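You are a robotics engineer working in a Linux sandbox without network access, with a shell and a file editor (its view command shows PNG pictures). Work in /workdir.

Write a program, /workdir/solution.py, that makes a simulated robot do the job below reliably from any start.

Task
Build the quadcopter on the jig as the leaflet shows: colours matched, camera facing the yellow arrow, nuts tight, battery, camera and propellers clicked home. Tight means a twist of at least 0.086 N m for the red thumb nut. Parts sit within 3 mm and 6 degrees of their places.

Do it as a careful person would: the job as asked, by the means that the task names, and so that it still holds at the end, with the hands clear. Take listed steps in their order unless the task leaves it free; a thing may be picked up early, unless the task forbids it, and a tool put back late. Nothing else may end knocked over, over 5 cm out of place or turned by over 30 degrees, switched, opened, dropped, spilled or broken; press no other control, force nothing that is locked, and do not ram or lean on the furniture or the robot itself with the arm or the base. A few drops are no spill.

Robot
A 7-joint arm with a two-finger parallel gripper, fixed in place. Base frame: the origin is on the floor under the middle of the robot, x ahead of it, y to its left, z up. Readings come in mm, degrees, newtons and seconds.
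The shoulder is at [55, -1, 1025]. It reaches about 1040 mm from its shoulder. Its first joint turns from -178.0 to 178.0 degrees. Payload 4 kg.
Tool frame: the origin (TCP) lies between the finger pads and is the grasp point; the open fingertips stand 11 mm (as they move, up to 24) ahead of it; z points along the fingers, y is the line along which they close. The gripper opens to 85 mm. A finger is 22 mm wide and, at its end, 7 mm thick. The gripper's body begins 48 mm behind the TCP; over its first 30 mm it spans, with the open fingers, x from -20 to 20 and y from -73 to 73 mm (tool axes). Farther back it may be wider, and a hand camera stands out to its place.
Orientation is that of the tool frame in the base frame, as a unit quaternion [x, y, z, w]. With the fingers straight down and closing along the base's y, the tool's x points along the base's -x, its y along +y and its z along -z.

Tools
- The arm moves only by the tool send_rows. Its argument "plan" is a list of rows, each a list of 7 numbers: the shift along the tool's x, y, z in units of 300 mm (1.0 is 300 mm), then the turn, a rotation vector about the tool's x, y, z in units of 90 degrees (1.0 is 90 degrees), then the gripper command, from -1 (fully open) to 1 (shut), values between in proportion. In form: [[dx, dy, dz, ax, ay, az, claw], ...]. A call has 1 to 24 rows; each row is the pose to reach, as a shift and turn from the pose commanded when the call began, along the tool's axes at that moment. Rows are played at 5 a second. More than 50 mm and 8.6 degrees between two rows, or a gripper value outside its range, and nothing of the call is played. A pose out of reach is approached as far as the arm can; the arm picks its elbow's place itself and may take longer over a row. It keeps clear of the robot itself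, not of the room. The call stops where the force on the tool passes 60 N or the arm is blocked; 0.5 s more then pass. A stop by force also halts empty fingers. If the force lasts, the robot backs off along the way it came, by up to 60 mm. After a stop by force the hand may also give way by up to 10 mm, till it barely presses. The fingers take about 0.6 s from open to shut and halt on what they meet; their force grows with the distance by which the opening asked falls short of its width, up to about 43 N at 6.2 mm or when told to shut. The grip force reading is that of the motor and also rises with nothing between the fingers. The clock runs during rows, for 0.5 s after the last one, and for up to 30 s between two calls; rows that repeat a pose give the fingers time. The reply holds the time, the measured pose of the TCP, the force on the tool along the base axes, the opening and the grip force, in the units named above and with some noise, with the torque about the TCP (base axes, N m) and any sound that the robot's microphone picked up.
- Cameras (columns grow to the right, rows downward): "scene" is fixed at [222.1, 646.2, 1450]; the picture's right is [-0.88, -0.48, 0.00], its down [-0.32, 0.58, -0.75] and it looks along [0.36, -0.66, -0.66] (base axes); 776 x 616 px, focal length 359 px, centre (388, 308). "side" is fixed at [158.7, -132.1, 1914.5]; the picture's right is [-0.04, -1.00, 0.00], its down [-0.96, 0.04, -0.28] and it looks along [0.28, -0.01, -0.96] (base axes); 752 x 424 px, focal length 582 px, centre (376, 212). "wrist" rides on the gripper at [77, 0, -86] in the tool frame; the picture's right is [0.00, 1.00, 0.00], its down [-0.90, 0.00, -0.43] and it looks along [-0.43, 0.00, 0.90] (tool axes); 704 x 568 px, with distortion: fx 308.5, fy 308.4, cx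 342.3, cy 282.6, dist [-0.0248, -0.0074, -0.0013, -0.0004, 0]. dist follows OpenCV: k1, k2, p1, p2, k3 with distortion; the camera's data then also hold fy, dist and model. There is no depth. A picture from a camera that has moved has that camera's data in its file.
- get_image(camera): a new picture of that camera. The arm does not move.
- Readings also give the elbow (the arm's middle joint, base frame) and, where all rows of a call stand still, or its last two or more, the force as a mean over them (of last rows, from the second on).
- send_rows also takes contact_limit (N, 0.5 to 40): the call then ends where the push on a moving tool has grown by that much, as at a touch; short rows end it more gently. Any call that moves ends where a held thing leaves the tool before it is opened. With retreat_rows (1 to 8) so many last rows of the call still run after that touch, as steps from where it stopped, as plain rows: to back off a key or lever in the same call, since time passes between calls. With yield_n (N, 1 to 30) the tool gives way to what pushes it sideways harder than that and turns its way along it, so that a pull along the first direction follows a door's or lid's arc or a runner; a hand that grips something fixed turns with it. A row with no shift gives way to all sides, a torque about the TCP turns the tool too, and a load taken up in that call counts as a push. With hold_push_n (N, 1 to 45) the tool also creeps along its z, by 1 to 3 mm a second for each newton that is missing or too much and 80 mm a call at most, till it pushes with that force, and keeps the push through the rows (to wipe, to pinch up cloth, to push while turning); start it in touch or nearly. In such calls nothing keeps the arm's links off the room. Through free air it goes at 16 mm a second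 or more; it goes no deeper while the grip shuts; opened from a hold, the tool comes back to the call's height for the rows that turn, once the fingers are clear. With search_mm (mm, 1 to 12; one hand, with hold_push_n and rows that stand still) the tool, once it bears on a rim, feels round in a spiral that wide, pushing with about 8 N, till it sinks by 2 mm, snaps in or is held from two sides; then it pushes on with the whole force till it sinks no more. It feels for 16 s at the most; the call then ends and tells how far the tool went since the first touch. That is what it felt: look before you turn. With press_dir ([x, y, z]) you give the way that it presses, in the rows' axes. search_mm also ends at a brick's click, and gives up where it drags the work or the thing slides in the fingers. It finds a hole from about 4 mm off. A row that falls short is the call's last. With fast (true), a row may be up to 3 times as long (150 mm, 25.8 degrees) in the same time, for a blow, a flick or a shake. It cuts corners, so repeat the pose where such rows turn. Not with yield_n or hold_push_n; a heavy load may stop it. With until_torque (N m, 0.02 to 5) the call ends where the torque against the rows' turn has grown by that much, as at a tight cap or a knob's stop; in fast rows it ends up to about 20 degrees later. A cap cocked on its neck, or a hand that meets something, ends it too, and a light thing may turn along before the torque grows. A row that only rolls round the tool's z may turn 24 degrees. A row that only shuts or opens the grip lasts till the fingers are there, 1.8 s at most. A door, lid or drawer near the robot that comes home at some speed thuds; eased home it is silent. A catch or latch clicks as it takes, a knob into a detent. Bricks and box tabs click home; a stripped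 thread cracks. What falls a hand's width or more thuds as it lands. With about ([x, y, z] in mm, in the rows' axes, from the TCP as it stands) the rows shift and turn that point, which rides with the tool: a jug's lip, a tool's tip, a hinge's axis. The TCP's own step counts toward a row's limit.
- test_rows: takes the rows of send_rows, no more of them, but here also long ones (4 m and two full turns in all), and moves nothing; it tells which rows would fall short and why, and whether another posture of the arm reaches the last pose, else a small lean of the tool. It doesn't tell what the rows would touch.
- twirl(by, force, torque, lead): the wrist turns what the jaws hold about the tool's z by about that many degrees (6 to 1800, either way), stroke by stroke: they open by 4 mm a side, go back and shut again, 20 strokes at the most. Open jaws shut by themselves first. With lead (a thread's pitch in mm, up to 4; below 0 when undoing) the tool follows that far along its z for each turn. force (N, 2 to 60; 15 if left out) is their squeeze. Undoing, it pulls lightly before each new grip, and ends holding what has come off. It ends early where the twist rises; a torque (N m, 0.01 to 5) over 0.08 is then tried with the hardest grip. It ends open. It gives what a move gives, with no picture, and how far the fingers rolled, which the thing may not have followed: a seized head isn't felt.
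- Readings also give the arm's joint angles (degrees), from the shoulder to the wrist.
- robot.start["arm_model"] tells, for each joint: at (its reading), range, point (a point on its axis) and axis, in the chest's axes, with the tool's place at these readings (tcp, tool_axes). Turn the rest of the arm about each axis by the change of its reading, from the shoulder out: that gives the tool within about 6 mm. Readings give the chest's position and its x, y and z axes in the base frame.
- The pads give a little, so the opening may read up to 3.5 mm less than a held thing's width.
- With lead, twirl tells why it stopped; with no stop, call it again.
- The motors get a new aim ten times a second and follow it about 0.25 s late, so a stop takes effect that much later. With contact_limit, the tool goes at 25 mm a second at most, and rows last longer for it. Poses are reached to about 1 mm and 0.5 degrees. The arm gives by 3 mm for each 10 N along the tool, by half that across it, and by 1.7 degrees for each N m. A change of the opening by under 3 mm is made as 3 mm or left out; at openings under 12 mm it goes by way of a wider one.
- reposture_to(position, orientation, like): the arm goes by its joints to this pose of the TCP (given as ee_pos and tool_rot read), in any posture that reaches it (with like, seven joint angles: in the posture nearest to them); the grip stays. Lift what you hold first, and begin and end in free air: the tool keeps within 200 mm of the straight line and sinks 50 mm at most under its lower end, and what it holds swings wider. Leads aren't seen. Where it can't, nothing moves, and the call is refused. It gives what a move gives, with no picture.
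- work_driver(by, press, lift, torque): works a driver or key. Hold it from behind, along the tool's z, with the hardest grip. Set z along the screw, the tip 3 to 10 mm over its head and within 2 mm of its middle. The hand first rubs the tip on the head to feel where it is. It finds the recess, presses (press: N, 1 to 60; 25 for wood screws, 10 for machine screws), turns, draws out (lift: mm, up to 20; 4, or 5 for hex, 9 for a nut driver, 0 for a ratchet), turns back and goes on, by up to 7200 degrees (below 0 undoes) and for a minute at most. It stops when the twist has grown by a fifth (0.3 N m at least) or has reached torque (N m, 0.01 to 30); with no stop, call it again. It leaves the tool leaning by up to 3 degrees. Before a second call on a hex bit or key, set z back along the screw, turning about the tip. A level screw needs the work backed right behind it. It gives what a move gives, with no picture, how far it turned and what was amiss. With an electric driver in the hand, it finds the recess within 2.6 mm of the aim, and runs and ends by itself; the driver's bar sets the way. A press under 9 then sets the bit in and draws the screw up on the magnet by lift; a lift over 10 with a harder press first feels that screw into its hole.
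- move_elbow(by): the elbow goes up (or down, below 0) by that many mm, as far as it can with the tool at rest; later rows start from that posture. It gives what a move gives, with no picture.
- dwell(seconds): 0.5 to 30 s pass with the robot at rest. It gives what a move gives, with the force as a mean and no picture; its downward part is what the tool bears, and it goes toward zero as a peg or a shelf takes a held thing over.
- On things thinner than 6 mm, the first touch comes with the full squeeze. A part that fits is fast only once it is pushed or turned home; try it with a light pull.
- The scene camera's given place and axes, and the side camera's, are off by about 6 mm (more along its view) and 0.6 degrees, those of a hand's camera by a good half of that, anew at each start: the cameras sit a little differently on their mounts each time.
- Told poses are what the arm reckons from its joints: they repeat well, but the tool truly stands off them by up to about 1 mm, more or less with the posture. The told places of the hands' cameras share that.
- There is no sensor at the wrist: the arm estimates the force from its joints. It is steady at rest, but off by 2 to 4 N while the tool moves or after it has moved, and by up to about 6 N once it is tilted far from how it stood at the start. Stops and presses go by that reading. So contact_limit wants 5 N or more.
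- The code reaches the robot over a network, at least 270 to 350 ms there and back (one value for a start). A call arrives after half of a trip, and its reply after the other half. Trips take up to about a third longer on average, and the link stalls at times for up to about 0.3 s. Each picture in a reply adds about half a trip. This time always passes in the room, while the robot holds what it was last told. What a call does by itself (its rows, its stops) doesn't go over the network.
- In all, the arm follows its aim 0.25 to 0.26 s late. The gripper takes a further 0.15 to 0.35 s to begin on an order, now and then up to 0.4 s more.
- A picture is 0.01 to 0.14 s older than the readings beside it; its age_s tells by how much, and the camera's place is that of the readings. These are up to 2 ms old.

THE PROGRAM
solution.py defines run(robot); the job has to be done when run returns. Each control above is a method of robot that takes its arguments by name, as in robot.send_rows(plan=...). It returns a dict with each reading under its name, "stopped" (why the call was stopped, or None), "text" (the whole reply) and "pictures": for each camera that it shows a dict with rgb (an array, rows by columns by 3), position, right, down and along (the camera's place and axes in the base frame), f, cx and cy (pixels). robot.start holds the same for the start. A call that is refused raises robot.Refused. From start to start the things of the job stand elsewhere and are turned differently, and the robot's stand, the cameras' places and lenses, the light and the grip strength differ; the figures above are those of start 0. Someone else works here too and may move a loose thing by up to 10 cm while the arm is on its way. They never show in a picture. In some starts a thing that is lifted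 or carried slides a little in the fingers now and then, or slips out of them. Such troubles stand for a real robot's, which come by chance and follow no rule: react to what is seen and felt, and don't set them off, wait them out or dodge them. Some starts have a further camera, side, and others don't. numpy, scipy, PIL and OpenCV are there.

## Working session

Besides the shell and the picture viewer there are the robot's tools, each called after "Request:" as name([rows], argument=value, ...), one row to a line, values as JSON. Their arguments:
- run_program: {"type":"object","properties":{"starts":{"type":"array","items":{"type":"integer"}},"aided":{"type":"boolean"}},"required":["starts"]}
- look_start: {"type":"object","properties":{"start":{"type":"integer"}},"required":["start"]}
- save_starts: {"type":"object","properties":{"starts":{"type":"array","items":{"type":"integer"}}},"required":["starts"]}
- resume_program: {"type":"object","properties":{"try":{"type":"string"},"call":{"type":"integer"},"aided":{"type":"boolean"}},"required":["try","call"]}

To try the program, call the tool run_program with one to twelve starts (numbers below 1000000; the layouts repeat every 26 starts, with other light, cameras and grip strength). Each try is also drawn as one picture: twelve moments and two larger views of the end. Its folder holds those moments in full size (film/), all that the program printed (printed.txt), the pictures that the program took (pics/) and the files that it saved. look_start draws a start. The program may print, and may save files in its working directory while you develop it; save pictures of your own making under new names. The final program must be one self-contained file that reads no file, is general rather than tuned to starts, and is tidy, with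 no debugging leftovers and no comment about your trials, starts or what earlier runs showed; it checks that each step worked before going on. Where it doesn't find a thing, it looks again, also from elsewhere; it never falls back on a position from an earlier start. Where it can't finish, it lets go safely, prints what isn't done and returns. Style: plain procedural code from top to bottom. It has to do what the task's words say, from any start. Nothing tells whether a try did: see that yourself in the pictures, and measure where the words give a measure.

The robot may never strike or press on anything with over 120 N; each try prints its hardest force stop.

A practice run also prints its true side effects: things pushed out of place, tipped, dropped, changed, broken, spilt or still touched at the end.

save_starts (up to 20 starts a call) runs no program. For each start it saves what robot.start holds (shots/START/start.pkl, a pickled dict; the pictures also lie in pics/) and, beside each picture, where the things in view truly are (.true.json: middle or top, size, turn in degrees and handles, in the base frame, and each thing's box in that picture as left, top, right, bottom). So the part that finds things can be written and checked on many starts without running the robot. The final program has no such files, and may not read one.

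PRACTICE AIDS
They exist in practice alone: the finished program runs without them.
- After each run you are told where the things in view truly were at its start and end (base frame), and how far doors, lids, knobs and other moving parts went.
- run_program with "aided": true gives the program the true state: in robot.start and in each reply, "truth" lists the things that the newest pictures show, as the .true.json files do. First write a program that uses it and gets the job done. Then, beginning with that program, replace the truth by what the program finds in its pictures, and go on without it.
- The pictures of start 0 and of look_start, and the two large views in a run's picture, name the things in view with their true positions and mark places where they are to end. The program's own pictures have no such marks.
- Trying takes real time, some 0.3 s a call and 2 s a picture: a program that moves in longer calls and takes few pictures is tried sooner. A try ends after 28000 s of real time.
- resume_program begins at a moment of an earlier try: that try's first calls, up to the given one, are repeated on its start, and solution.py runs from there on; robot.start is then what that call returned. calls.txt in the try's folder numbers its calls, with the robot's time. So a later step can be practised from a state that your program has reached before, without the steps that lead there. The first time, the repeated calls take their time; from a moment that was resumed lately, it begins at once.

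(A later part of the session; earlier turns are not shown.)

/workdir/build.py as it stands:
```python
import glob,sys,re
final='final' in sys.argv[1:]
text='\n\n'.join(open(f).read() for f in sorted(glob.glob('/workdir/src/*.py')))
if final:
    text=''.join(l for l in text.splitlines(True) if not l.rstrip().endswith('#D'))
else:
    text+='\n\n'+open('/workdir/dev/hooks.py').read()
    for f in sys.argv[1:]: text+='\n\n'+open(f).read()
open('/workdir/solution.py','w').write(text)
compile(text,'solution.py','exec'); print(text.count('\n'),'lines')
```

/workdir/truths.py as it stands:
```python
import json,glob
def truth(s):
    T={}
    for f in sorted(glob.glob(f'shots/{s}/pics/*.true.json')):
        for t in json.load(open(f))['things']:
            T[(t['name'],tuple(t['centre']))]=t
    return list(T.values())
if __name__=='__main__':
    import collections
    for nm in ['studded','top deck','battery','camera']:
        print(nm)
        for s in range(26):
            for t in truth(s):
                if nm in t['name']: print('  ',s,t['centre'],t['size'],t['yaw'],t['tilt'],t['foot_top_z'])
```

```bash
cd /workdir && cat src/g_looking.py src/e_finding.py src/d_kit.py
```

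```text
# ---------------------------------------------------------------- looking

def mount_view(job, view):
    """Gives a picture its camera's place, and hides the hand and the leaflet in it."""
    view["pose"] = view["tool"] @ job.camera
    view["hidden"][:] = 0
    cover(view, view["hidden"], finger_solids(view["gap"]), inverse(job.camera), 4 if job.jig else 20)
    if job.leaflet:
        cover(view, view["hidden"], job.leaflet["kind"]["shape"]["solids"][:1], inverse(view["pose"]) @ job.leaflet["pose"], 4)
    return view


def look(job):
    view = make_view(job.robot.get_image(camera="wrist")["pictures"]["wrist"])
    view["gap"], view["tool"] = job.gap, pose(job.tool[:3, 3], view["told"][:3, :3] @ job.told_camera[:3, :3].T)
    log_view(job, view)  #D
    return mount_view(job, view)


def viewpoint(job, point, far, lean, yaw=0.0, aside=0.0):
    """The tool's pose, leaning away from the shoulder, that has the point in the free part of the picture."""
    hand = turn(z=heading(point - job.shoulder)) @ turn(y=-lean) @ turn(z=yaw) @ turn(x=180)
    return pose(point) @ hand @ pose(-apply(job.camera, (aside, -0.15 * far, far)))


def look_from(job, poses):
    views = []
    for T in poses:
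        travel(job, T)
        views.append(look(job))
    return views


def free_viewpoints(job, point, far, yaw=0.0, asides=(-55, 55)):
    """Places side by side from which the point can be seen, or none."""
    hand = hand_shape(round(job.gap))
    for more in (0, 40, 100):
        for lean in (12, 0, 25, -12, 38, 50):
            poses = [viewpoint(job, point, far + more, lean, yaw, aside) for aside in asides]
            if all(reachable(job, T) and lowest(hand, T) > TABLE + 50 and not in_the_way(hand, T, others(job), 15) for T in poses):
                return sorted(poses, key=lambda T: apart(T, job.aim)[0])
    return []


def look_at(job, point, far=175.0, yaw=0.0):
    set_gap(job, OPEN)
    return look_from(job, free_viewpoints(job, point, far, yaw))


def survey(job, offset_angle):
    """Pictures of the whole table in front of the robot, a far row and a near row."""
    def spot(radius, bearing):
        return apply(pose(job.shoulder * (1, 1, 0)) @ turn(z=bearing + offset_angle), (radius, 0, TABLE))

    far = [viewpoint(job, spot(630, bearing), 380, 30) for bearing in range(-52, 100, 24)]
    near = [viewpoint(job, spot(390, bearing), 350, 8) for bearing in range(84, -60, -33)]
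    poses = far + near if heading(job.aim[:3, 3]) < 20 else far[::-1] + near[::-1]
    return look_from(job, poses)


def calibrate(job, J):
    """Looks at the jig from all round, and fits its pose together with the camera's place on the hand."""
    stands = ((-125, 0), (-60, 0), (0, 32), (0, -8), (60, 0), (125, 0))
    poses = [viewpoint(job, J[:3, 3], 225, lean, yaw) for yaw, lean in stands]
    views = look_from(job, [T for T in poses if reachable(job, T, 0.5)])
    return fit_mount(job, J, views)


def fit_mount(job, J, views):
    def place(x, k):
        return inverse(nudged(views[k]["tool"], x[12 + 6 * k:18 + 6 * k]) @ nudged(job.camera, x[6:12])) @ nudged(J, x[:6])

    spread = [5, 5, 0.1, 0.02, 0.02, 2] + [3, 3, 3, 0.4, 0.4, 0.4] + [0.3, 0.3, 0.3, 0.04, 0.04, 0.04] * len(views)
    x, support = fit_edges(lambda T, k: outline(views[k], job.kit["jig"]["shape"], T), views, place, spread, (14, 9, 5, 3, 2, 2))
    log("calibration", support, x[:12], np.abs(x[12:].reshape(-1, 6)).max(axis=0))  #D
    if support < 0.4:
        raise RuntimeError("the jig isn't seen well enough")
    job.camera = nudged(job.camera, x[6:12])
    return nudged(J, x[:6])


def find_jig(job, views):
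    """The jig's pose, by its board and cradles. A part may hide the arrow, so bare wood at one end tells as much."""
    kind = job.kit["jig"]
    lie = dict(kind["lies"][0], probes=[probe for probe in kind["lies"][0]["probes"] if probe[0] != "yellow"])
    found = guesses(kind, [lie], views, [], patch(np.eye(4), 0, 900, -750, 750, 5), 1)
    if not found or found[0][0] < 0.5:
        raise RuntimeError("the jig isn't seen")
    near = best_views(views, found[0][1][:3, 3], 3)
    J, _ = fit_pose(kind, near, found[0][1], (9, 9, 0.1, 0.01, 0.01, 4), (8, 5, 3))
    arrow = np.random.default_rng(0).dirichlet((2, 2, 2), 200) @ np.c_[ARROW, np.zeros(3)]
    maps = [paint_map(view, "yellow") - paint_map(view, "wood") for view in near]
    log("arrow", found[0][0], [np.nan_to_num(shown(near, maps, apply(T, arrow))).mean() for T in (J, J @ turn(z=180))])  #D
    return max((J, J @ turn(z=180)), key=lambda T: np.nan_to_num(shown(near, maps, apply(T, arrow))).sum())


def find_leaflet(job, views):
    kind = job.kit["leaflet"]
    facing = dict(kind["lies"][0], yaws=heading(job.bench[:3, 0]) + np.arange(150, 211, 2))
    found = guesses(kind, [facing], views, [job.jig], patch(job.bench, -350, 350, -480, -180, 7), 1)
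    if not found or found[0][0] < 0.4:
        raise RuntimeError("the leaflet isn't seen")
    return fit_pose(kind, best_views(views, found[0][1][:3, 3], 3), found[0][1], (9, 9, 0.1, 0.01, 0.01, 4), (12, 8, 5, 3))[0]


def find_bench(job, views):
    """Finds the jig and the leaflet behind it. The bench's frame is the jig's, with y towards the robot."""
    J = calibrate(job, find_jig(job, views))
    job.bench = J if J[:3, 1] @ (job.shoulder - J[:3, 3]) > 0 else J @ turn(z=180)
    job.jig = {"name": "jig", "kind": job.kit["jig"], "pose": J, "placed": True}
    L = find_leaflet(job, [mount_view(job, view) for view in views])
    job.leaflet = {"name": "leaflet", "kind": job.kit["leaflet"], "pose": L, "placed": True}
    job.things, job.survey = [job.jig, job.leaflet], [mount_view(job, view) for view in views]


def start_job(robot):
    start = robot.start
    joints = np.array(start["arm_model"]["point"]) + start["chest position"]
    job = SimpleNamespace(robot=robot, kit=make_kit(), things=[], jig=None, leaflet=None, survey=[], held=None, in_hand=None,
                          claw=-1.0, clicked=False, shoulder=np.r_[joints[0, :2], joints[1, 2]])
    take_in(job, start)
    job.aim = job.tool
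    job.camera = job.told_camera = inverse(job.tool) @ make_view(start["pictures"]["wrist"])["told"]
    return job
# ---------------------------------------------------------------- finding things in pictures

PRINTED = {"blue": 35, "wood": 13}  # paints that bear print, and its width in pixels


def cover(view, mask, solids, T, margin):
    """Marks where these solids show at pose T (camera frame)."""
    for corners, _ in solids:
        points = apply(T, corners)
        if points[:, 2].max() > 10:
            hull = cv2.convexHull(np.int32(project(view, points).round()))
            cv2.fillConvexPoly(mask, hull, 1)
            cv2.polylines(mask, [hull], True, 1, 2 * margin + 1)


def paint_map(view, paint, others=()):
    """How well each pixel suits a paint that none of the other things accounts for; nan where hidden."""
    if paint not in view["paints"]:
        if paint == "rim":
            grey = cv2.GaussianBlur(view["rgb"].mean(axis=2), (0, 0), 0.8)
            values = np.minimum(np.hypot(*np.gradient(grey)) / 0.03, 1)
        else:
            values = likeness(view["rgb"], paint)
        if paint in PRINTED:
            values = cv2.morphologyEx(values, cv2.MORPH_CLOSE, np.ones((PRINTED[paint],) * 2))
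        view["paints"][paint] = np.uint8(255 * values)
    taken = np.zeros_like(view["hidden"])
    for other in others:
        solids = [s for s in other["kind"]["shape"]["solids"] if s[1] == paint or (paint == "black" and s[1] in ("grey", "dark"))]
        cover(view, taken, solids, inverse(view["pose"]) @ other["pose"], 2)
    values = np.float32(view["paints"][paint] * (1 - taken)) / 255
    values[view["hidden"] > 0] = np.nan
    values[[0, -1]] = values[:, [0, -1]] = np.nan
    return values


def shown(views, maps, points):
    """The mean of the maps at these places, the nearer pictures counting more; nan where none shows them."""
    total, weights = np.zeros(points.shape[:-1], np.float32), np.zeros(points.shape[:-1], np.float32)
    for view, values in zip(views, maps):
        T = np.float32(inverse(view["pose"]))
        local = np.float32(points) @ T[:3, :3].T + T[:3, 3]
        value = sample(values, project(view, local))
        weight = np.where(np.isnan(value), 0, (400 / np.linalg.norm(local, axis=-1)) ** 4)
        total += np.nan_to_num(value) * weight
        weights += weight
    return total / np.where(weights > 0.03, weights, np.nan)


def colour_scores(views, maps, probes, poses):
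    """From 0 to 1 for each pose: every paint is where it should be and not beside it."""
    scores = np.ones(len(poses))
    for paint, inside, beside in probes:
        points = np.vstack([inside, beside]) @ poses[:, :3, :3].transpose(0, 2, 1) + poses[:, None, :3, 3]
        values = shown(views, maps[paint], points)
        seen = np.isfinite(values)
        on, off = (np.nansum(values[:, part], axis=1) / np.maximum(seen[:, part].sum(axis=1), 1 + least)
                   for part, least in ((slice(len(inside)), 0.7 * len(inside)), (slice(len(inside), None), 0)))
        scores *= np.maximum(on - 0.7 * off, 0.02) ** (1 / len(probes))
    return scores


def guesses(kind, lies, views, others, area, count):
    """So many likely poses for each way of lying, with the key paint over the area (points on the table), best first."""
    paints = {paint for lie in lies for paint, _, _ in lie["probes"]}
    maps = {paint: [paint_map(view, paint, others) for view in views] for paint in paints}
    best = []
    for lie in lies:
        marks = np.vstack([area + (height + lie["mark"][2]) * UP for height in kind["heights"]])
        suits = np.nan_to_num(shown(views, maps[kind["key"]], marks))
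        marks = marks[suits > 0.35]
        turned = np.array([turn(z=yaw) @ pose(-lie["mark"]) for yaw in lie["yaws"]])
        poses = np.repeat(turned[None], len(marks), axis=0)
        poses[..., :3, 3] += marks[:, None]
        poses = poses.reshape(-1, 4, 4)
        for stride, keep in ((4, 3000), (1, 600)):
            probes = [(paint, inside[::stride], beside[::stride]) for paint, inside, beside in lie["probes"]]
            scores = np.concatenate([[]] + [colour_scores(views, maps, probes, poses[i:i + 8000])
                                            for i in range(0, len(poses), 8000)])
            order = np.argsort(-scores)[:keep]
            poses, scores = poses[order], scores[order]
        distinct = []
        for score, T in zip(scores, poses):
            if score < 0.2 or len(distinct) == count:
                break
            if not any(np.linalg.norm((T - U)[:3, 3]) < 4 + kind["shape"]["radius"] / 5 and T[:3, 1] @ U[:3, 1] > 0.95
                       for _, U in distinct):
                distinct.append((score, T))
        best += [(score, T @ lie["pose"]) for score, T in distinct]
    return sorted(best, key=lambda guess: -guess[0])


def fit_pose(kind, views, T, spread, spans, others=()):
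    """The pose near T that fits the pictures' edges, and the share of its outline that they bear out."""
    shape = kind["shape"]
    near = [o for o in others
            if np.linalg.norm((o["pose"] - T)[:3, 3]) < o["kind"]["shape"]["radius"] + shape["radius"] + 30]
    cameras = [inverse(view["pose"]) for view in views]
    blockers = [[(o["kind"]["shape"], camera @ o["pose"]) for o in near] for camera in cameras]
    x, support = fit_edges(lambda U, k: outline(views[k], shape, U, blockers[k]), views,
                           lambda x, k: cameras[k] @ nudged(T, x), spread, spans)
    return nudged(T, x), support


def best_views(views, point, count):
    """The nearest pictures that show a place."""
    seeing = [v for v in views if in_sight(v, project(v, apply(inverse(v["pose"]), [point])))[0]]
    return sorted(seeing, key=lambda v: np.linalg.norm(v["pose"][:3, 3] - point))[:count]


def patch(T, x0, x1, y0, y1, pitch):
    """A grid of points on the table, laid out along T's axes."""
    points = apply(T, np.stack(np.meshgrid(np.arange(x0, x1, pitch), np.arange(y0, y1, pitch), [0]), -1).reshape(-1, 3))
    points[:, 2] = TABLE
    return points


def levelled(kind, T):
    """The nearest pose in which the thing lies level, that way of lying, and how far T is tilted from it."""
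    lie = max(kind["lies"], key=lambda lie: (T @ inverse(lie["pose"]))[2, 2])
    up = (T @ inverse(lie["pose"]))[:3, 2]
    tilt = angle_between(up, UP)
    return nudged(T, np.r_[0, 0, 0, unit(np.cross(up, UP)) * tilt]), lie, tilt


def refine(kind, views, T, others, spans=(7, 4, 2, 2)):
    """Fits a pose freely, and takes the thing to lie level where that suits the pictures as well."""
    T, support = fit_pose(kind, views, T, (3, 3, 3, 4, 4, 4), spans, others)
    level, _, tilt = levelled(kind, T)
    if tilt < 15:
        level, level_support = fit_pose(kind, views, level, (2, 2, 2, 0.01, 0.01, 3), (3, 2, 2), others)
        if level_support > support - 0.04:
            return level, level_support
    return T, support


def settle(kind, views, T, others, heights):
    """A thing that lies level at about one of these heights is taken to lie just there."""
    level, _, tilt = levelled(kind, T)
    rise = min((TABLE + height - lowest(kind["shape"], level) for height in heights), key=abs)
    if tilt > 2.5 or abs(rise) > 2.3:
        return T
    return fit_pose(kind, views, lifted(level, rise), (1, 1, 0.005, 0.01, 0.01, 1), (4, 2, 2), others)[0]


def locate(kind, views, others, area, lies, expected=()):
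    """The best pose of such a thing over the area and how well the edges bear it out; None if there is none."""
    best = (0.0, None, 0.0)
    for T in list(expected) + [guess[1] for guess in guesses(kind, lies, views, others, area, 6 if len(lies) == 1 else 3)]:
        near = best_views(views, T[:3, 3], 3)
        T, support = refine(kind, near, T, others)
        _, lie, _ = levelled(kind, T)
        maps = {paint: [paint_map(view, paint, others) for view in near] for paint, _, _ in lie["probes"]}
        score = colour_scores(near, maps, lie["probes"], (T @ inverse(lie["pose"]))[None])[0]
        DEBUG.append((round(score, 2), round(support, 2), T))  #D
        afloat = np.abs(lowest(kind["shape"], T) - TABLE - np.array(kind["heights"])).min()
        merit = support * min(score + 0.3, 0.75) * (1 - min(0.015 * afloat ** 2, 0.15))
        if merit > best[0]:
            best = (merit, T, support)
    return best[1:]
# ---------------------------------------------------------------- the kinds of things

UPRIGHT, OVER = np.eye(4), turn(x=180)
ON_SIDES, ON_ENDS = [turn(y=90), turn(y=-90)], [turn(x=90), turn(x=-90)]
ASIDES = (0, -3.5, 3.5, -7, 7)


def spread_out(points, count):
    return points[np.random.default_rng(0).permutation(len(points))[:count]]


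def make_lie(shape, T, key, period):
    """A way of lying on a level top, with points on each paint and beside it as seen from above."""
    T = shift(z=-apply(T, shape["corners"])[:, 2].min()) @ T
    pitch = max(1.2, shape["radius"] / 35)
    axis = np.arange(-shape["radius"] - 6 * pitch, shape["radius"] + 6 * pitch, pitch)
    grid = np.stack(np.meshgrid(axis, axis, [0.0]), -1)[:, :, 0]
    eye = 1e5 * UP
    reach, which, _ = cast(shape, apply(inverse(T), eye), (grid - eye).reshape(-1, 3) @ T[:3, :3])
    paints = np.where(np.isfinite(reach), shape["paint"][which], "").reshape(grid.shape[:2])
    heights = (eye[2] * (1 - np.minimum(reach, 1))).reshape(paints.shape)
    probes, mark = [], None
    for paint in sorted(set(paints.ravel()) & (set(HUES) | {"black", "white"})):
        outside, nearest = distance_transform_edt(paints != paint, return_indices=True)
        depth = distance_transform_edt(paints == paint)
        points = grid + heights[tuple(nearest)][..., None] * UP
        beside = spread_out(points[(outside >= 2.5) & (outside <= 5)], 40)
        if paint == "white":
            probes.append(("rim", spread_out(points[depth == 1], 40), beside))
            beside = beside[:0]
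        probes.append((paint, spread_out(points[depth > 0], 40), beside))
        if paint == key:
            middle = np.linalg.norm(points - points[depth > 0].mean(axis=0), axis=2)
            mark = points.reshape(-1, 3)[(depth - 0.01 * middle).argmax()]
    step = np.clip(400 / shape["radius"], 4, 10)
    return {"pose": T, "probes": probes, "mark": mark, "yaws": np.arange(0, period, step)}


def jaw(centre, across, width, half_length, half_height, bite, cost=0.0, skews=(0,), asides=(0,), frame=UPRIGHT):
    """The grips on two faces, given their middle, the heading of the line between them, their size and the best bite.

    A grip is the tool's pose in the thing's frame. With skew, the pads meet the faces at an angle and square them up;
    with aside, they take them off their own middle."""
    grips = []
    for flip, pitch, skew, aside in itertools.product((0, 180), range(-180, 180, 5), skews, asides):
        sine, cosine = np.abs(np.sin(np.radians([pitch, 90 - pitch])))
        depth = bite - half_height * cosine - half_length * sine
        hand = shift(*centre) @ frame @ turn(z=across - 90 + flip) @ turn(y=pitch) @ turn(x=180)
        grips.append({"tool": hand @ shift(aside, 0, depth - tip_reach(width)), "skew": hand @ turn(x=skew) @ inverse(hand),
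                      "gap": width, "slack": 0.0, "flat": half_length > 0, "bite": bite, "centre": centre,
                      "cost": cost + abs(skew) / 3 + abs(aside) / 6 - 0.01 * inverse(hand)[0, 3]})
    return grips


def make_kind(solids, key, period=360, turns=(), heights=(0,), grips=(), entry=0.0, proud=0.0):
    """key: the paint that gives it away; period: its symmetry; turns: its other ways of lying; heights: what it may lie on;
    entry: how far above its place it can first meet anything; proud: where it rests until it is pressed or screwed home."""
    shape = make_shape(solids, 2.0 if len(grips) else 4.0)
    lies = [make_lie(shape, UPRIGHT, key, period)] + [make_lie(shape, T, key, period if T is OVER else 360) for T in turns]
    return {"shape": shape, "key": key, "period": period, "lies": lies, "heights": heights,
            "grips": grips, "entry": entry, "proud": proud}


def make_kit():
    ends = jaw((0, 57, 1.5), 0, 36, 11, 1.5, 6, 1.0) + jaw((0, -57, 1.5), 0, 36, 11, 1.5, 6, 1.0)
    studs = [j for a in range(0, 360, 90) for j in jaw(apply(turn(z=a), (0, 30, 10)), a, 65, 0, 6.5, 11, 3.0)]
    walls = jaw((0, 0, 7.5), 0, 36.8, 11, 4.5, 8) + [j for a in (0, 90) for j in jaw((0, 55, 7), a, 27, 11, 3.9, 7, 1.0)]
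    bell = [j for a in range(-90, 90, 15) for j in jaw((MOTOR_X, 0, 17.9), a, 28, 0, 5.5, 11, abs(a) / 30)]
    cell = jaw((0, 0, 0), 0, 29.4, 11, 11, 14) + jaw((0, 0, 0), 90, 68, 11, 12, 14, 2.0) + jaw((0, 0, 0), 0, 26, 11, 12, 14, frame=ON_SIDES[0])
    case = (jaw((0, 0, 2), 0, 20, 9, 11, 15) + jaw((0, 4.15, 5.1), 90, 28.3, 4.5, 4.5, 12, 0.5, asides=ASIDES)
            + jaw((0, 0, 0), 0, 28.8, 9, 9, 14, frame=ON_SIDES[0]))
    kit = {"jig": make_kind(jig_solids(("green", "orange") * 2), "green"),
           "leaflet": dict(make_kind(leaflet_solids(), "wood"), berth=12),
           "plate": make_kind(plate_solids(), "black", 180, [OVER], (0, 9, 17),
                              jaw((0, 0, 1.5), 0, 50.3, 0, 1.5, 6) + ends + studs, 7),
           "deck": make_kind(deck_solids(), "black", 360, [OVER], (0, 9, 17), walls + [dict(j, cost=j["cost"] + 2) for j in ends], 9),
           "nut": make_kind(nut_solids(), "red", 1, [OVER, ON_SIDES[0]], (0, 8.6),
                            [j for a in range(0, 180, 15) for j in jaw((0, 0, 2.3), a, 17.4, 0, 4.7, 8, asides=ASIDES)], 9, 4.5),
           "battery": make_kind(battery_solids(), "blue", 180, ON_SIDES + [OVER], (0, 9), cell, 9, 2.2),
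           "camera": make_kind(camera_solids(), "black", 360, ON_SIDES + [OVER, ON_ENDS[0]], (0, 9), case, 8, 1.5)}
    for colour in ("green", "orange"):
        kit[colour + " arm"] = make_kind(arm_solids(colour), colour, 360, ON_ENDS, (0, 9), bell, 17)
        kit[colour + " propeller"] = make_kind(propeller_solids(colour), colour, 180, (), (0, 9, 20),
                                               jaw((0, 0, 0), 90, 14.1, 0, 4, 6.5, skews=range(-24, 25, 4)), 13, 1.5)
    return kit
```

```bash
cd /workdir && ls runs | tail -20; cat dev/lg.py dev/hooks.py; python dev/lg.py 023 46 | grep -n -i -E "deck|TROUBLE" | head -50 | cut -c1-220
```

```text
020_start18
020_start19
020_start2
020_start21
020_start23
020_start3
020_start4
020_start5
020_start7
021_start17
021_start20
022_start36
023_start39
023_start43
023_start46
023_start47
023_start61
023_start62
023_start63
023_start77
import sys,re,glob
# lg.py RUN START [from to] : whole log between call numbers, else the summary lines
f=glob.glob(f'/workdir/runs/{sys.argv[1]}_start{sys.argv[2]}/log.txt')[0]
a,b=(int(sys.argv[3]),int(sys.argv[4])) if len(sys.argv)>4 else (0,10**9)
full=len(sys.argv)>4 and len(sys.argv)==5; pat=sys.argv[-1] if len(sys.argv) in(4,6) else None
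n=0
for l in open(f):
    m=re.match(r'   (\.|pic) (\d+)',l)
    if m: n=int(m.group(2))
    if not a<=n<=b: continue
    l=re.sub(r'array\(|np\.float64\(','',l.strip()); l=re.sub(r' +',' ',l).replace('[ ','[').replace(', ',' ')
    l=re.sub(r'(\.\d)\d+',r'\1',l) if not m and not re.match(r'(in hand|stock|inspect|hover|seated|base)',l) else l
    l=re.sub(r"\{'stops so.*|the force on the tool changed by.*",'',l)
    if m:
        if full or (pat and re.search(pat,l)): print(l[:190])
    elif not pat or re.search(pat,l): print(n,l[:150])
# dev-only helpers, appended to solution.py by build.py
import pickle, time, traceback, os
np.set_printoptions(precision=2, suppress=True, linewidth=220)
_LOG = {}
def log(*a):
    if 'f' not in _LOG: _LOG['f'] = open('log.txt', 'w')
    print(*[round(float(x), 2) if isinstance(x, (float, np.floating)) else x for x in a], file=_LOG['f'], flush=True)
_STD = ('stopped','text','clock','ee_pos','tool_rot','contact_force','moment','finger_gap','gripper_force','joint angles','elbow',"joints allow a turn about the tool's z of",'chest position','chest axes','pictures','arm_model','truth')
def log_reply(job, r):
    import sys
    f = sys._getframe(2); names = []
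    while f and len(names) < 3: names.append(f.f_code.co_name); f = f.f_back
    _LOG['n'] = _LOG.get('n', -1) + 1
    log('   .', _LOG['n'], '<'.join(n for n in names if n != 'play'), r['clock'], r['ee_pos'], 'F', r['contact_force'], 'gap', r['finger_gap'], r['gripper_force'], 'q', [round(q) for q in r['joint angles']], (r.get('stopped') or '').replace('the force on the tool changed by as much as was asked; the commanded pose now lies on the row\'s line, as far along as the tool got','touch'), {k: v for k, v in r.items() if k not in _STD and k != 'mean force' and not k.startswith(('stopped','out of reach','stops so'))} or '')
def log_view(job, view):
    _LOG['n'] += 1; view['n'] = _LOG['n']
    _LOG.setdefault('views', {})[view['n']] = dict(gap=view['gap'], tool=view['tool'], things=[(t['name'], t['pose'], t.get('placed')) for t in job.things], held=job.held and job.held['name'], in_hand=job.in_hand)
    log('   pic', view['n']); dump(job)
def dump(job):
    pickle.dump(dict(camera=job.camera, told_camera=job.told_camera, shoulder=job.shoulder, views=_LOG.get('views'), things=[(t['name'], t['pose'], t.get('placed')) for t in job.things]), open('state.pkl', 'wb'))
DEBUG = []
def truth_of(job, name): return round(time.time() - _LOG.setdefault('t0', time.time())), round(time.process_time())
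def save_job(job, name):
    d = dict(vars(job)); d.pop('robot'); d.pop('kit'); d['n'] = _LOG['n']
    d['survey'] = [dict(v, rgb=np.float16(v['rgb']), paints={}) for v in job.survey]
    for t in job.things: t['views'] = []
    pickle.dump(d, open(name + '.job', 'wb')); log('SAVED', name, _LOG['n'])
def load_job(robot, path):
    import glob
    d = pickle.load(open(glob.glob('/workdir/runs/' + path + '.job')[0], 'rb')); job = SimpleNamespace(robot=robot, kit=make_kit(), **d)
    for v in job.survey: v['rgb'] = np.float32(v['rgb'])
    for t in job.things: t['kind'] = job.kit[t['name']]
    _LOG['n'] = 0; job.clicked = False
    return job
16:42 stock deck 0.59 [591.97 321.71 754.3 ]
29:68 TROUBLE the nut was in the way
84:169 TROUBLE the green arm has slid in the fingers
124:239 inspect deck 0.58 ([0.73 -0.09 2.86]) [592.7  321.62 757.16]) [0.07 -0.02 -1. ]))
125:239 plan deck inf 1500 None
126:239 plan deck inf 1500 None
127:239 plan deck inf 1500 None
128:239 plan deck inf 1500 None
129:239 plan deck inf 1500 None
130:239 plan deck inf 1500 None
131:239 plan deck inf 1500 None
132:239 plan deck inf 1500 None
133:239 plan deck 3.0 1359 ((0 57 1.5) 2.5 4 0 0 6.0) 0.0) 0)
134:242 hover deck 0.69 [-0.36 0.24 -0.33 -0.51 -0.63 -0.12] [-0.06 0.05 -0. 0. 0. -0.01]
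135:246 grip deck -0.6 35.9 36 [0.0 0.0 0.2 -0.0 0.1 0.1]
136:247 hold deck 0.6 [0.0 0.1 0. -0. -0. -0.0]
137:252 in hand deck 0.93 [-0. -0. 0. 0. -0. -0.]
138:252 in hand deck 0.93 [-0.06 -0.02 0.21 0.07 0.08 -0. ]
139:252 in hand deck 0.94 [-0.06 -0.02 0.21 0.08 0.08 -0. ]
140:256 STEP 5 deck (284 118)
141:261 inspect deck 0.79 ([-0.49 -0.34 -7.76]) [569.63 -29.1  742.25]) [-0. 0. -1.]))
142:261 plan deck inf 1500 None
143:261 plan deck inf 1500 None
144:261 plan deck inf 1500 None
145:261 plan deck inf 1500 None
146:261 plan deck inf 1500 None
147:261 plan deck inf 1500 None
148:261 plan deck inf 1500 None
149:261 plan deck inf 1500 None
150:261 plan deck inf 1500 None
151:261 plan deck inf 1500 None
152:261 plan deck inf 1500 None
153:261 plan deck inf 1500 None
154:261 plan deck inf 1500 None
155:261 plan deck inf 1500 None
156:261 plan deck inf 1500 None
157:261 plan deck inf 1500 None
158:261 plan deck inf 1500 None
159:261 plan deck inf 1500 None
160:261 plan deck inf 1500 None
161:261 plan deck inf 1500 None
162:261 plan deck inf 1500 None
163:261 plan deck inf 1500 None
164:261 plan deck inf 1500 None
165:261 plan deck inf 1500 None
166:261 plan deck inf 1500 None
167:261 plan deck inf 1500 None
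168:261 TROUBLE there is no way to move the deck
169:267 inspect deck 0.8 ([-0.08 0.56 1.04]) [569.55 -28.54 743.29]) [-0. 0. -1.]))
170:267 plan deck inf 1500 None
```

```bash
cd /workdir && python - <<'E'
import truths
for t in truths.truth(20): 
    if 'deck' in t['name'] or 'rest' in t['name']: print({k:v for k,v in t.items() if k!='box'})
E
python dev/lg.py 023 46 225 262 | cut -c1-200 | grep -v "plan deck inf"; cat dev/show.py | head -40
```

```text
{'name': 'top deck', 'centre': [592.0, 323.0, 760.0], 'size': [89.0, 140.0, 12.0], 'yaw': -154.0, 'tilt': 5, 'foot_top_z': [746.0, 773.0]}
pic 225
225 in hand orange arm 0.76 [-0. 0. -0. -0. -0. -0.]
225 in hand orange arm 0.79 [-0.09 0.02 0.06 -0.1 0.01 -0.11]
225 in hand orange arm 0.77 [-0.09 0.02 0.07 -0.11 0. -0.12]
225 base jig 0.6 [1.15 -0.27 -0. -0. -0. -0. ]
225 base plate 0.48 [0.02 0. -0. 0. -0. 0. ]
. 226 move<lower_onto 413.4 [402.0 445.9 818.3] F [-0.5 -1.5 0.7] gap 26.9 42.7 q [42 60 7 59 -30 83 -43]
. 227 feel_to<lower_onto 416.2 [402.1 446.2 796.8] F [0.9 -0.9 1.1] gap 26.9 42.6 q [42 62 6 60 -30 81 -42] stopped in row 7: touch
227 lowered orange arm [0.9 0.3 0.4 -0.0 0.1 0.3]
. 228 set_gap<let_go<fit_part 417.7 [402.1 446.2 796.8] F [0.9 -0.9 1.0] gap 36.8 0.0 q [42 62 6 60 -30 81 -42]
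. 229 draw_back<let_go 418.9 [421.5 440.7 831.4] F [0.7 -2.1 -0.8] gap 36.8 0.1 q [41 60 7 55 -29 86 -43]
. 230 set_gap<look_at<sits 420.8 [421.2 440.6 831.0] F [1.1 -2.6 -0.2] gap 85.3 0.1 q [41 60 7 55 -29 86 -43]
. 231 travel<look_from 424.9 [323.4 409.1 840.9] F [-0.8 -0.4 -0.6] gap 84.8 0.1 q [62 31 5 108 -1 28 -7]
pic 232
. 233 travel<look_from 427.3 [409.6 339.1 840.8] F [-0.4 1.0 -1.5] gap 84.8 0.0 q [43 32 0 108 -2 28 9]
pic 234
234 jig 0.6 [0.2 -0.5 0.0]
234 follow plate 0.8 [0.4 0.0 -0.1]
234 follow orange arm 0.5 [0.4 0.0 0.5 ]
234 seated orange arm 0.6 [0.43 0.08 -1.14 0. 0. 0.2 ]
234 STEP 5 orange arm (236 112)
. 235 set_gap<look_at<inspect 429.3 [409.2 339.2 840.7] F [-0.1 1.1 -1.4] gap 84.8 0.1 q [43 32 0 108 -2 28 9]
. 236 travel<look_from 431.5 [529.7 350.1 855.6] F [0.5 -0.6 -1.4] gap 84.8 0.0 q [42 40 8 87 -6 41 -1]
pic 237
. 238 travel<look_from 434.0 [586.4 255.3 855.5] F [1.8 0.6 1.7] gap 84.8 0.1 q [28 40 5 87 -7 41 11]
pic 239
239 inspect deck 0.58 ([0.73 -0.09 2.86]) [592.7  321.62 757.16]) [0.07 -0.02 -1. ]))
239 plan deck 3.0 1359 ((0 57 1.5) 2.5 4 0 0 6.0) 0.0) 0)
. 240 travel<pick_up 443.8 [563.9 374.7 810.4] F [-0.9 -0.8 0.6] gap 85.3 0.0 q [53 56 33 66 -27 62 -85]
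. 241 travel<pick_up<take 445.6 [564.0 374.3 810.4] F [-0.1 -0.2 -0.1] gap 84.8 0.1 q [44 54 14 66 -9 58 -96]
pic 242
242 hover deck 0.69 [-0.36 0.24 -0.33 -0.51 -0.63 -0.12] [-0.06 0.05 -0. 0. 0. -0.01]
. 243 set_gap<pick_up<take 447.9 [563.8 374.4 810.2] F [-0.1 -0.1 -0.1] gap 45.1 0.1 q [44 54 14 66 -9 58 -96]
. 244 move<pick_up 449.0 [562.9 374.7 807.0] F [-2.2 0.8 1.0] gap 44.7 0.1 q [46 54 14 66 -9 58 -97]
. 245 feel_to<pick_up 451.8 [565.7 374.0 768.8] F [0.0 0.6 0.0] gap 44.7 0.1 q [45 58 14 67 -9 54 -96]
. 246 set_gap<pick_up<take 454.0 [566.2 373.7 769.7] F [-0.1 0.5 0.1] gap 35.9 42.3 q [45 57 14 67 -9 54 -96]
246 grip deck -0.6 35.9 36 [0.0 0.0 0.2 -0.0 0.1 0.1]
pic 247
247 hold deck 0.6 [0.0 0.1 0. -0. -0. -0.0]
. 248 feel_to<pick_up 456.2 [565.9 373.9 784.3] F [1.7 -0.4 -0.2] gap 35.9 42.8 q [45 56 14 67 -9 55 -96]
. 249 move<pick_up 457.3 [566.4 373.8 798.9] F [0.4 0.5 -1.3] gap 35.9 42.7 q [45 55 14 66 -9 57 -96]
. 250 travel<put_down 461.9 [554.6 47.1 813.4] F [1.7 0.7 0.9] gap 35.9 42.5 q [4 40 -3 95 4 44 -24]
. 251 travel<put_down 464.0 [512.5 -29.2 793.7] F [0.8 0.3 0.5] gap 35.9 42.2 q [-9 39 -8 104 8 37 -4]
pic 252
252 in hand deck 0.93 [-0. -0. 0. 0. -0. -0.]
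252 in hand deck 0.93 [-0.06 -0.02 0.21 0.07 0.08 -0. ]
252 in hand deck 0.94 [-0.06 -0.02 0.21 0.08 0.08 -0. ]
. 253 move<put_down 465.7 [512.2 -28.8 788.7] F [0.0 0.5 1.2] gap 35.9 43.0 q [-9 40 -8 104 8 37 -3]
. 254 feel_to<put_down 467.7 [513.1 -28.7 766.7] F [-0.9 -0.3 2.9] gap 35.9 42.6 q [-8 42 -7 104 9 34 -4]
. 255 set_gap<let_go<put_down 469.0 [513.1 -28.8 767.0] F [-1.0 -0.3 3.3] gap 45.6 0.0 q [-8 42 -7 104 9 34 -4]
. 256 draw_back<let_go 470.3 [512.3 -28.8 807.5] F [-0.4 -0.4 -0.3] gap 45.6 0.1 q [-9 38 -8 103 8 39 -3]
256 STEP 5 deck (284 118)
. 257 set_gap<look_at<inspect 471.8 [512.7 -28.8 807.3] F [-0.4 0.0 -0.5] gap 85.3 0.1 q [-9 38 -8 103 8 40 -3]
. 258 travel<look_from 473.6 [528.7 -80.7 851.3] F [-0.5 1.4 0.5] gap 85.3 0.0 q [-17 30 -9 109 6 30 1]
pic 259
. 260 travel<look_from 476.0 [535.3 29.9 851.1] F [1.5 0.0 0.2] gap 85.3 0.1 q [2 30 -4 110 8 29 -15]
pic 261
261 inspect deck 0.79 ([-0.49 -0.34 -7.76]) [569.63 -29.1  742.25]) [-0. 0. -1.]))
261 TROUBLE there is no way to move the deck
. 262 recover<build 483.1 [535.3 29.9 851.1] F [1.6 0.0 0.2] gap 85.3 0.1 q [2 30 -4 110 8 29 -15]
# show.py RUN START n1 n2 ... : pictures with the believed outlines -> view/a.png
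import sys; sys.path.insert(0,'/workdir/dev')
from offline import *
job=load(sys.argv[1],sys.argv[2]); a=sys.argv[3:]; raw='raw' in a; box=None; cols=3
for x in a:
    if x.startswith('box='): box=tuple(map(int,x[4:].split(',')))
    if x.startswith('c='): cols=int(x[2:])
ims=[]
for n in [int(x) for x in a if x.isdigit()]:
    v=pic(job,n); cam=inverse(v['pose'])
    items=[(t['kind']['shape'],cam@t['pose']) for t in v['things'] if t['pose'] is not None and t['name'] not in('jig','leaflet') and not (t['name']==v['held'] and not t['placed']) and np.linalg.norm((cam@t['pose'])[:3,3])<300]
    if v['held']: items.append((KIT[v['held']]['shape'],inverse(job.camera)@v['in_hand']))
    b=box or (0,0,704,568)
    im=draw(v,[] if raw else items,1300/cols/(b[2]-b[0]),box=b); cv2.putText(im,str(n),(4,16),0,0.6,(0,0,255),2); ims.append(im)
mont(ims,'view/a.png',cols)
```

```bash
cd /workdir && python dev/show.py 023 46 237 239 242 259 261 c=3 && cat dev/offline.py
```

```text
from devfit import *
from truths import truth
KIT=make_kit()
def load(run,s=None):
    d=glob.glob(f'/workdir/runs/{run}_start{"*" if s is None else s}')[0]; st=pickle.load(open(d+'/state.pkl','rb'))
    if os.path.exists(d+'/stock.job'):
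        j=pickle.load(open(d+'/stock.job','rb')); st['things']=[(t['name'],t['pose'],t['placed']) for t in j['things']]; st['camera']=j['camera']
    job=SimpleNamespace(kit=KIT,things=[],jig=None,leaflet=None,survey=[],held=None,in_hand=None,claw=-1.0,gap=85.,shoulder=st['shoulder'],camera=st['camera'],told_camera=st['told_camera'],dir=d,st=st)
    for n,P,pl in st['things']:
        if n in('jig','leaflet'): t=dict(name=n,kind=KIT[n],pose=P,placed=True); setattr(job,n,t); job.things.append(t)
    return job
def pic(job,n):
    v=make_view(load_pic(sorted(glob.glob(f'{job.dir}/pics/*_wrist.png'),key=lambda f:int(f.split('/')[-1].split('_')[0]))[list(job.st['views']).index(n)-len(job.st['views'])])); v.update(job.st['views'][n]); v['n']=n
    v['tool']=pose(v['tool'][:3,3],v['told'][:3,:3]@job.told_camera[:3,:3].T)
    v['things']=[dict(name=a,kind=KIT[a],pose=P,placed=pl) for a,P,pl in v['things']]
    return mount_view(job,v)
def pics(job): return [pic(job,n) for n in job.st['views']]
def plain(v): return (np.clip(v['rgb'][...,::-1]*0.8,0,1)*255).astype(np.uint8)
```

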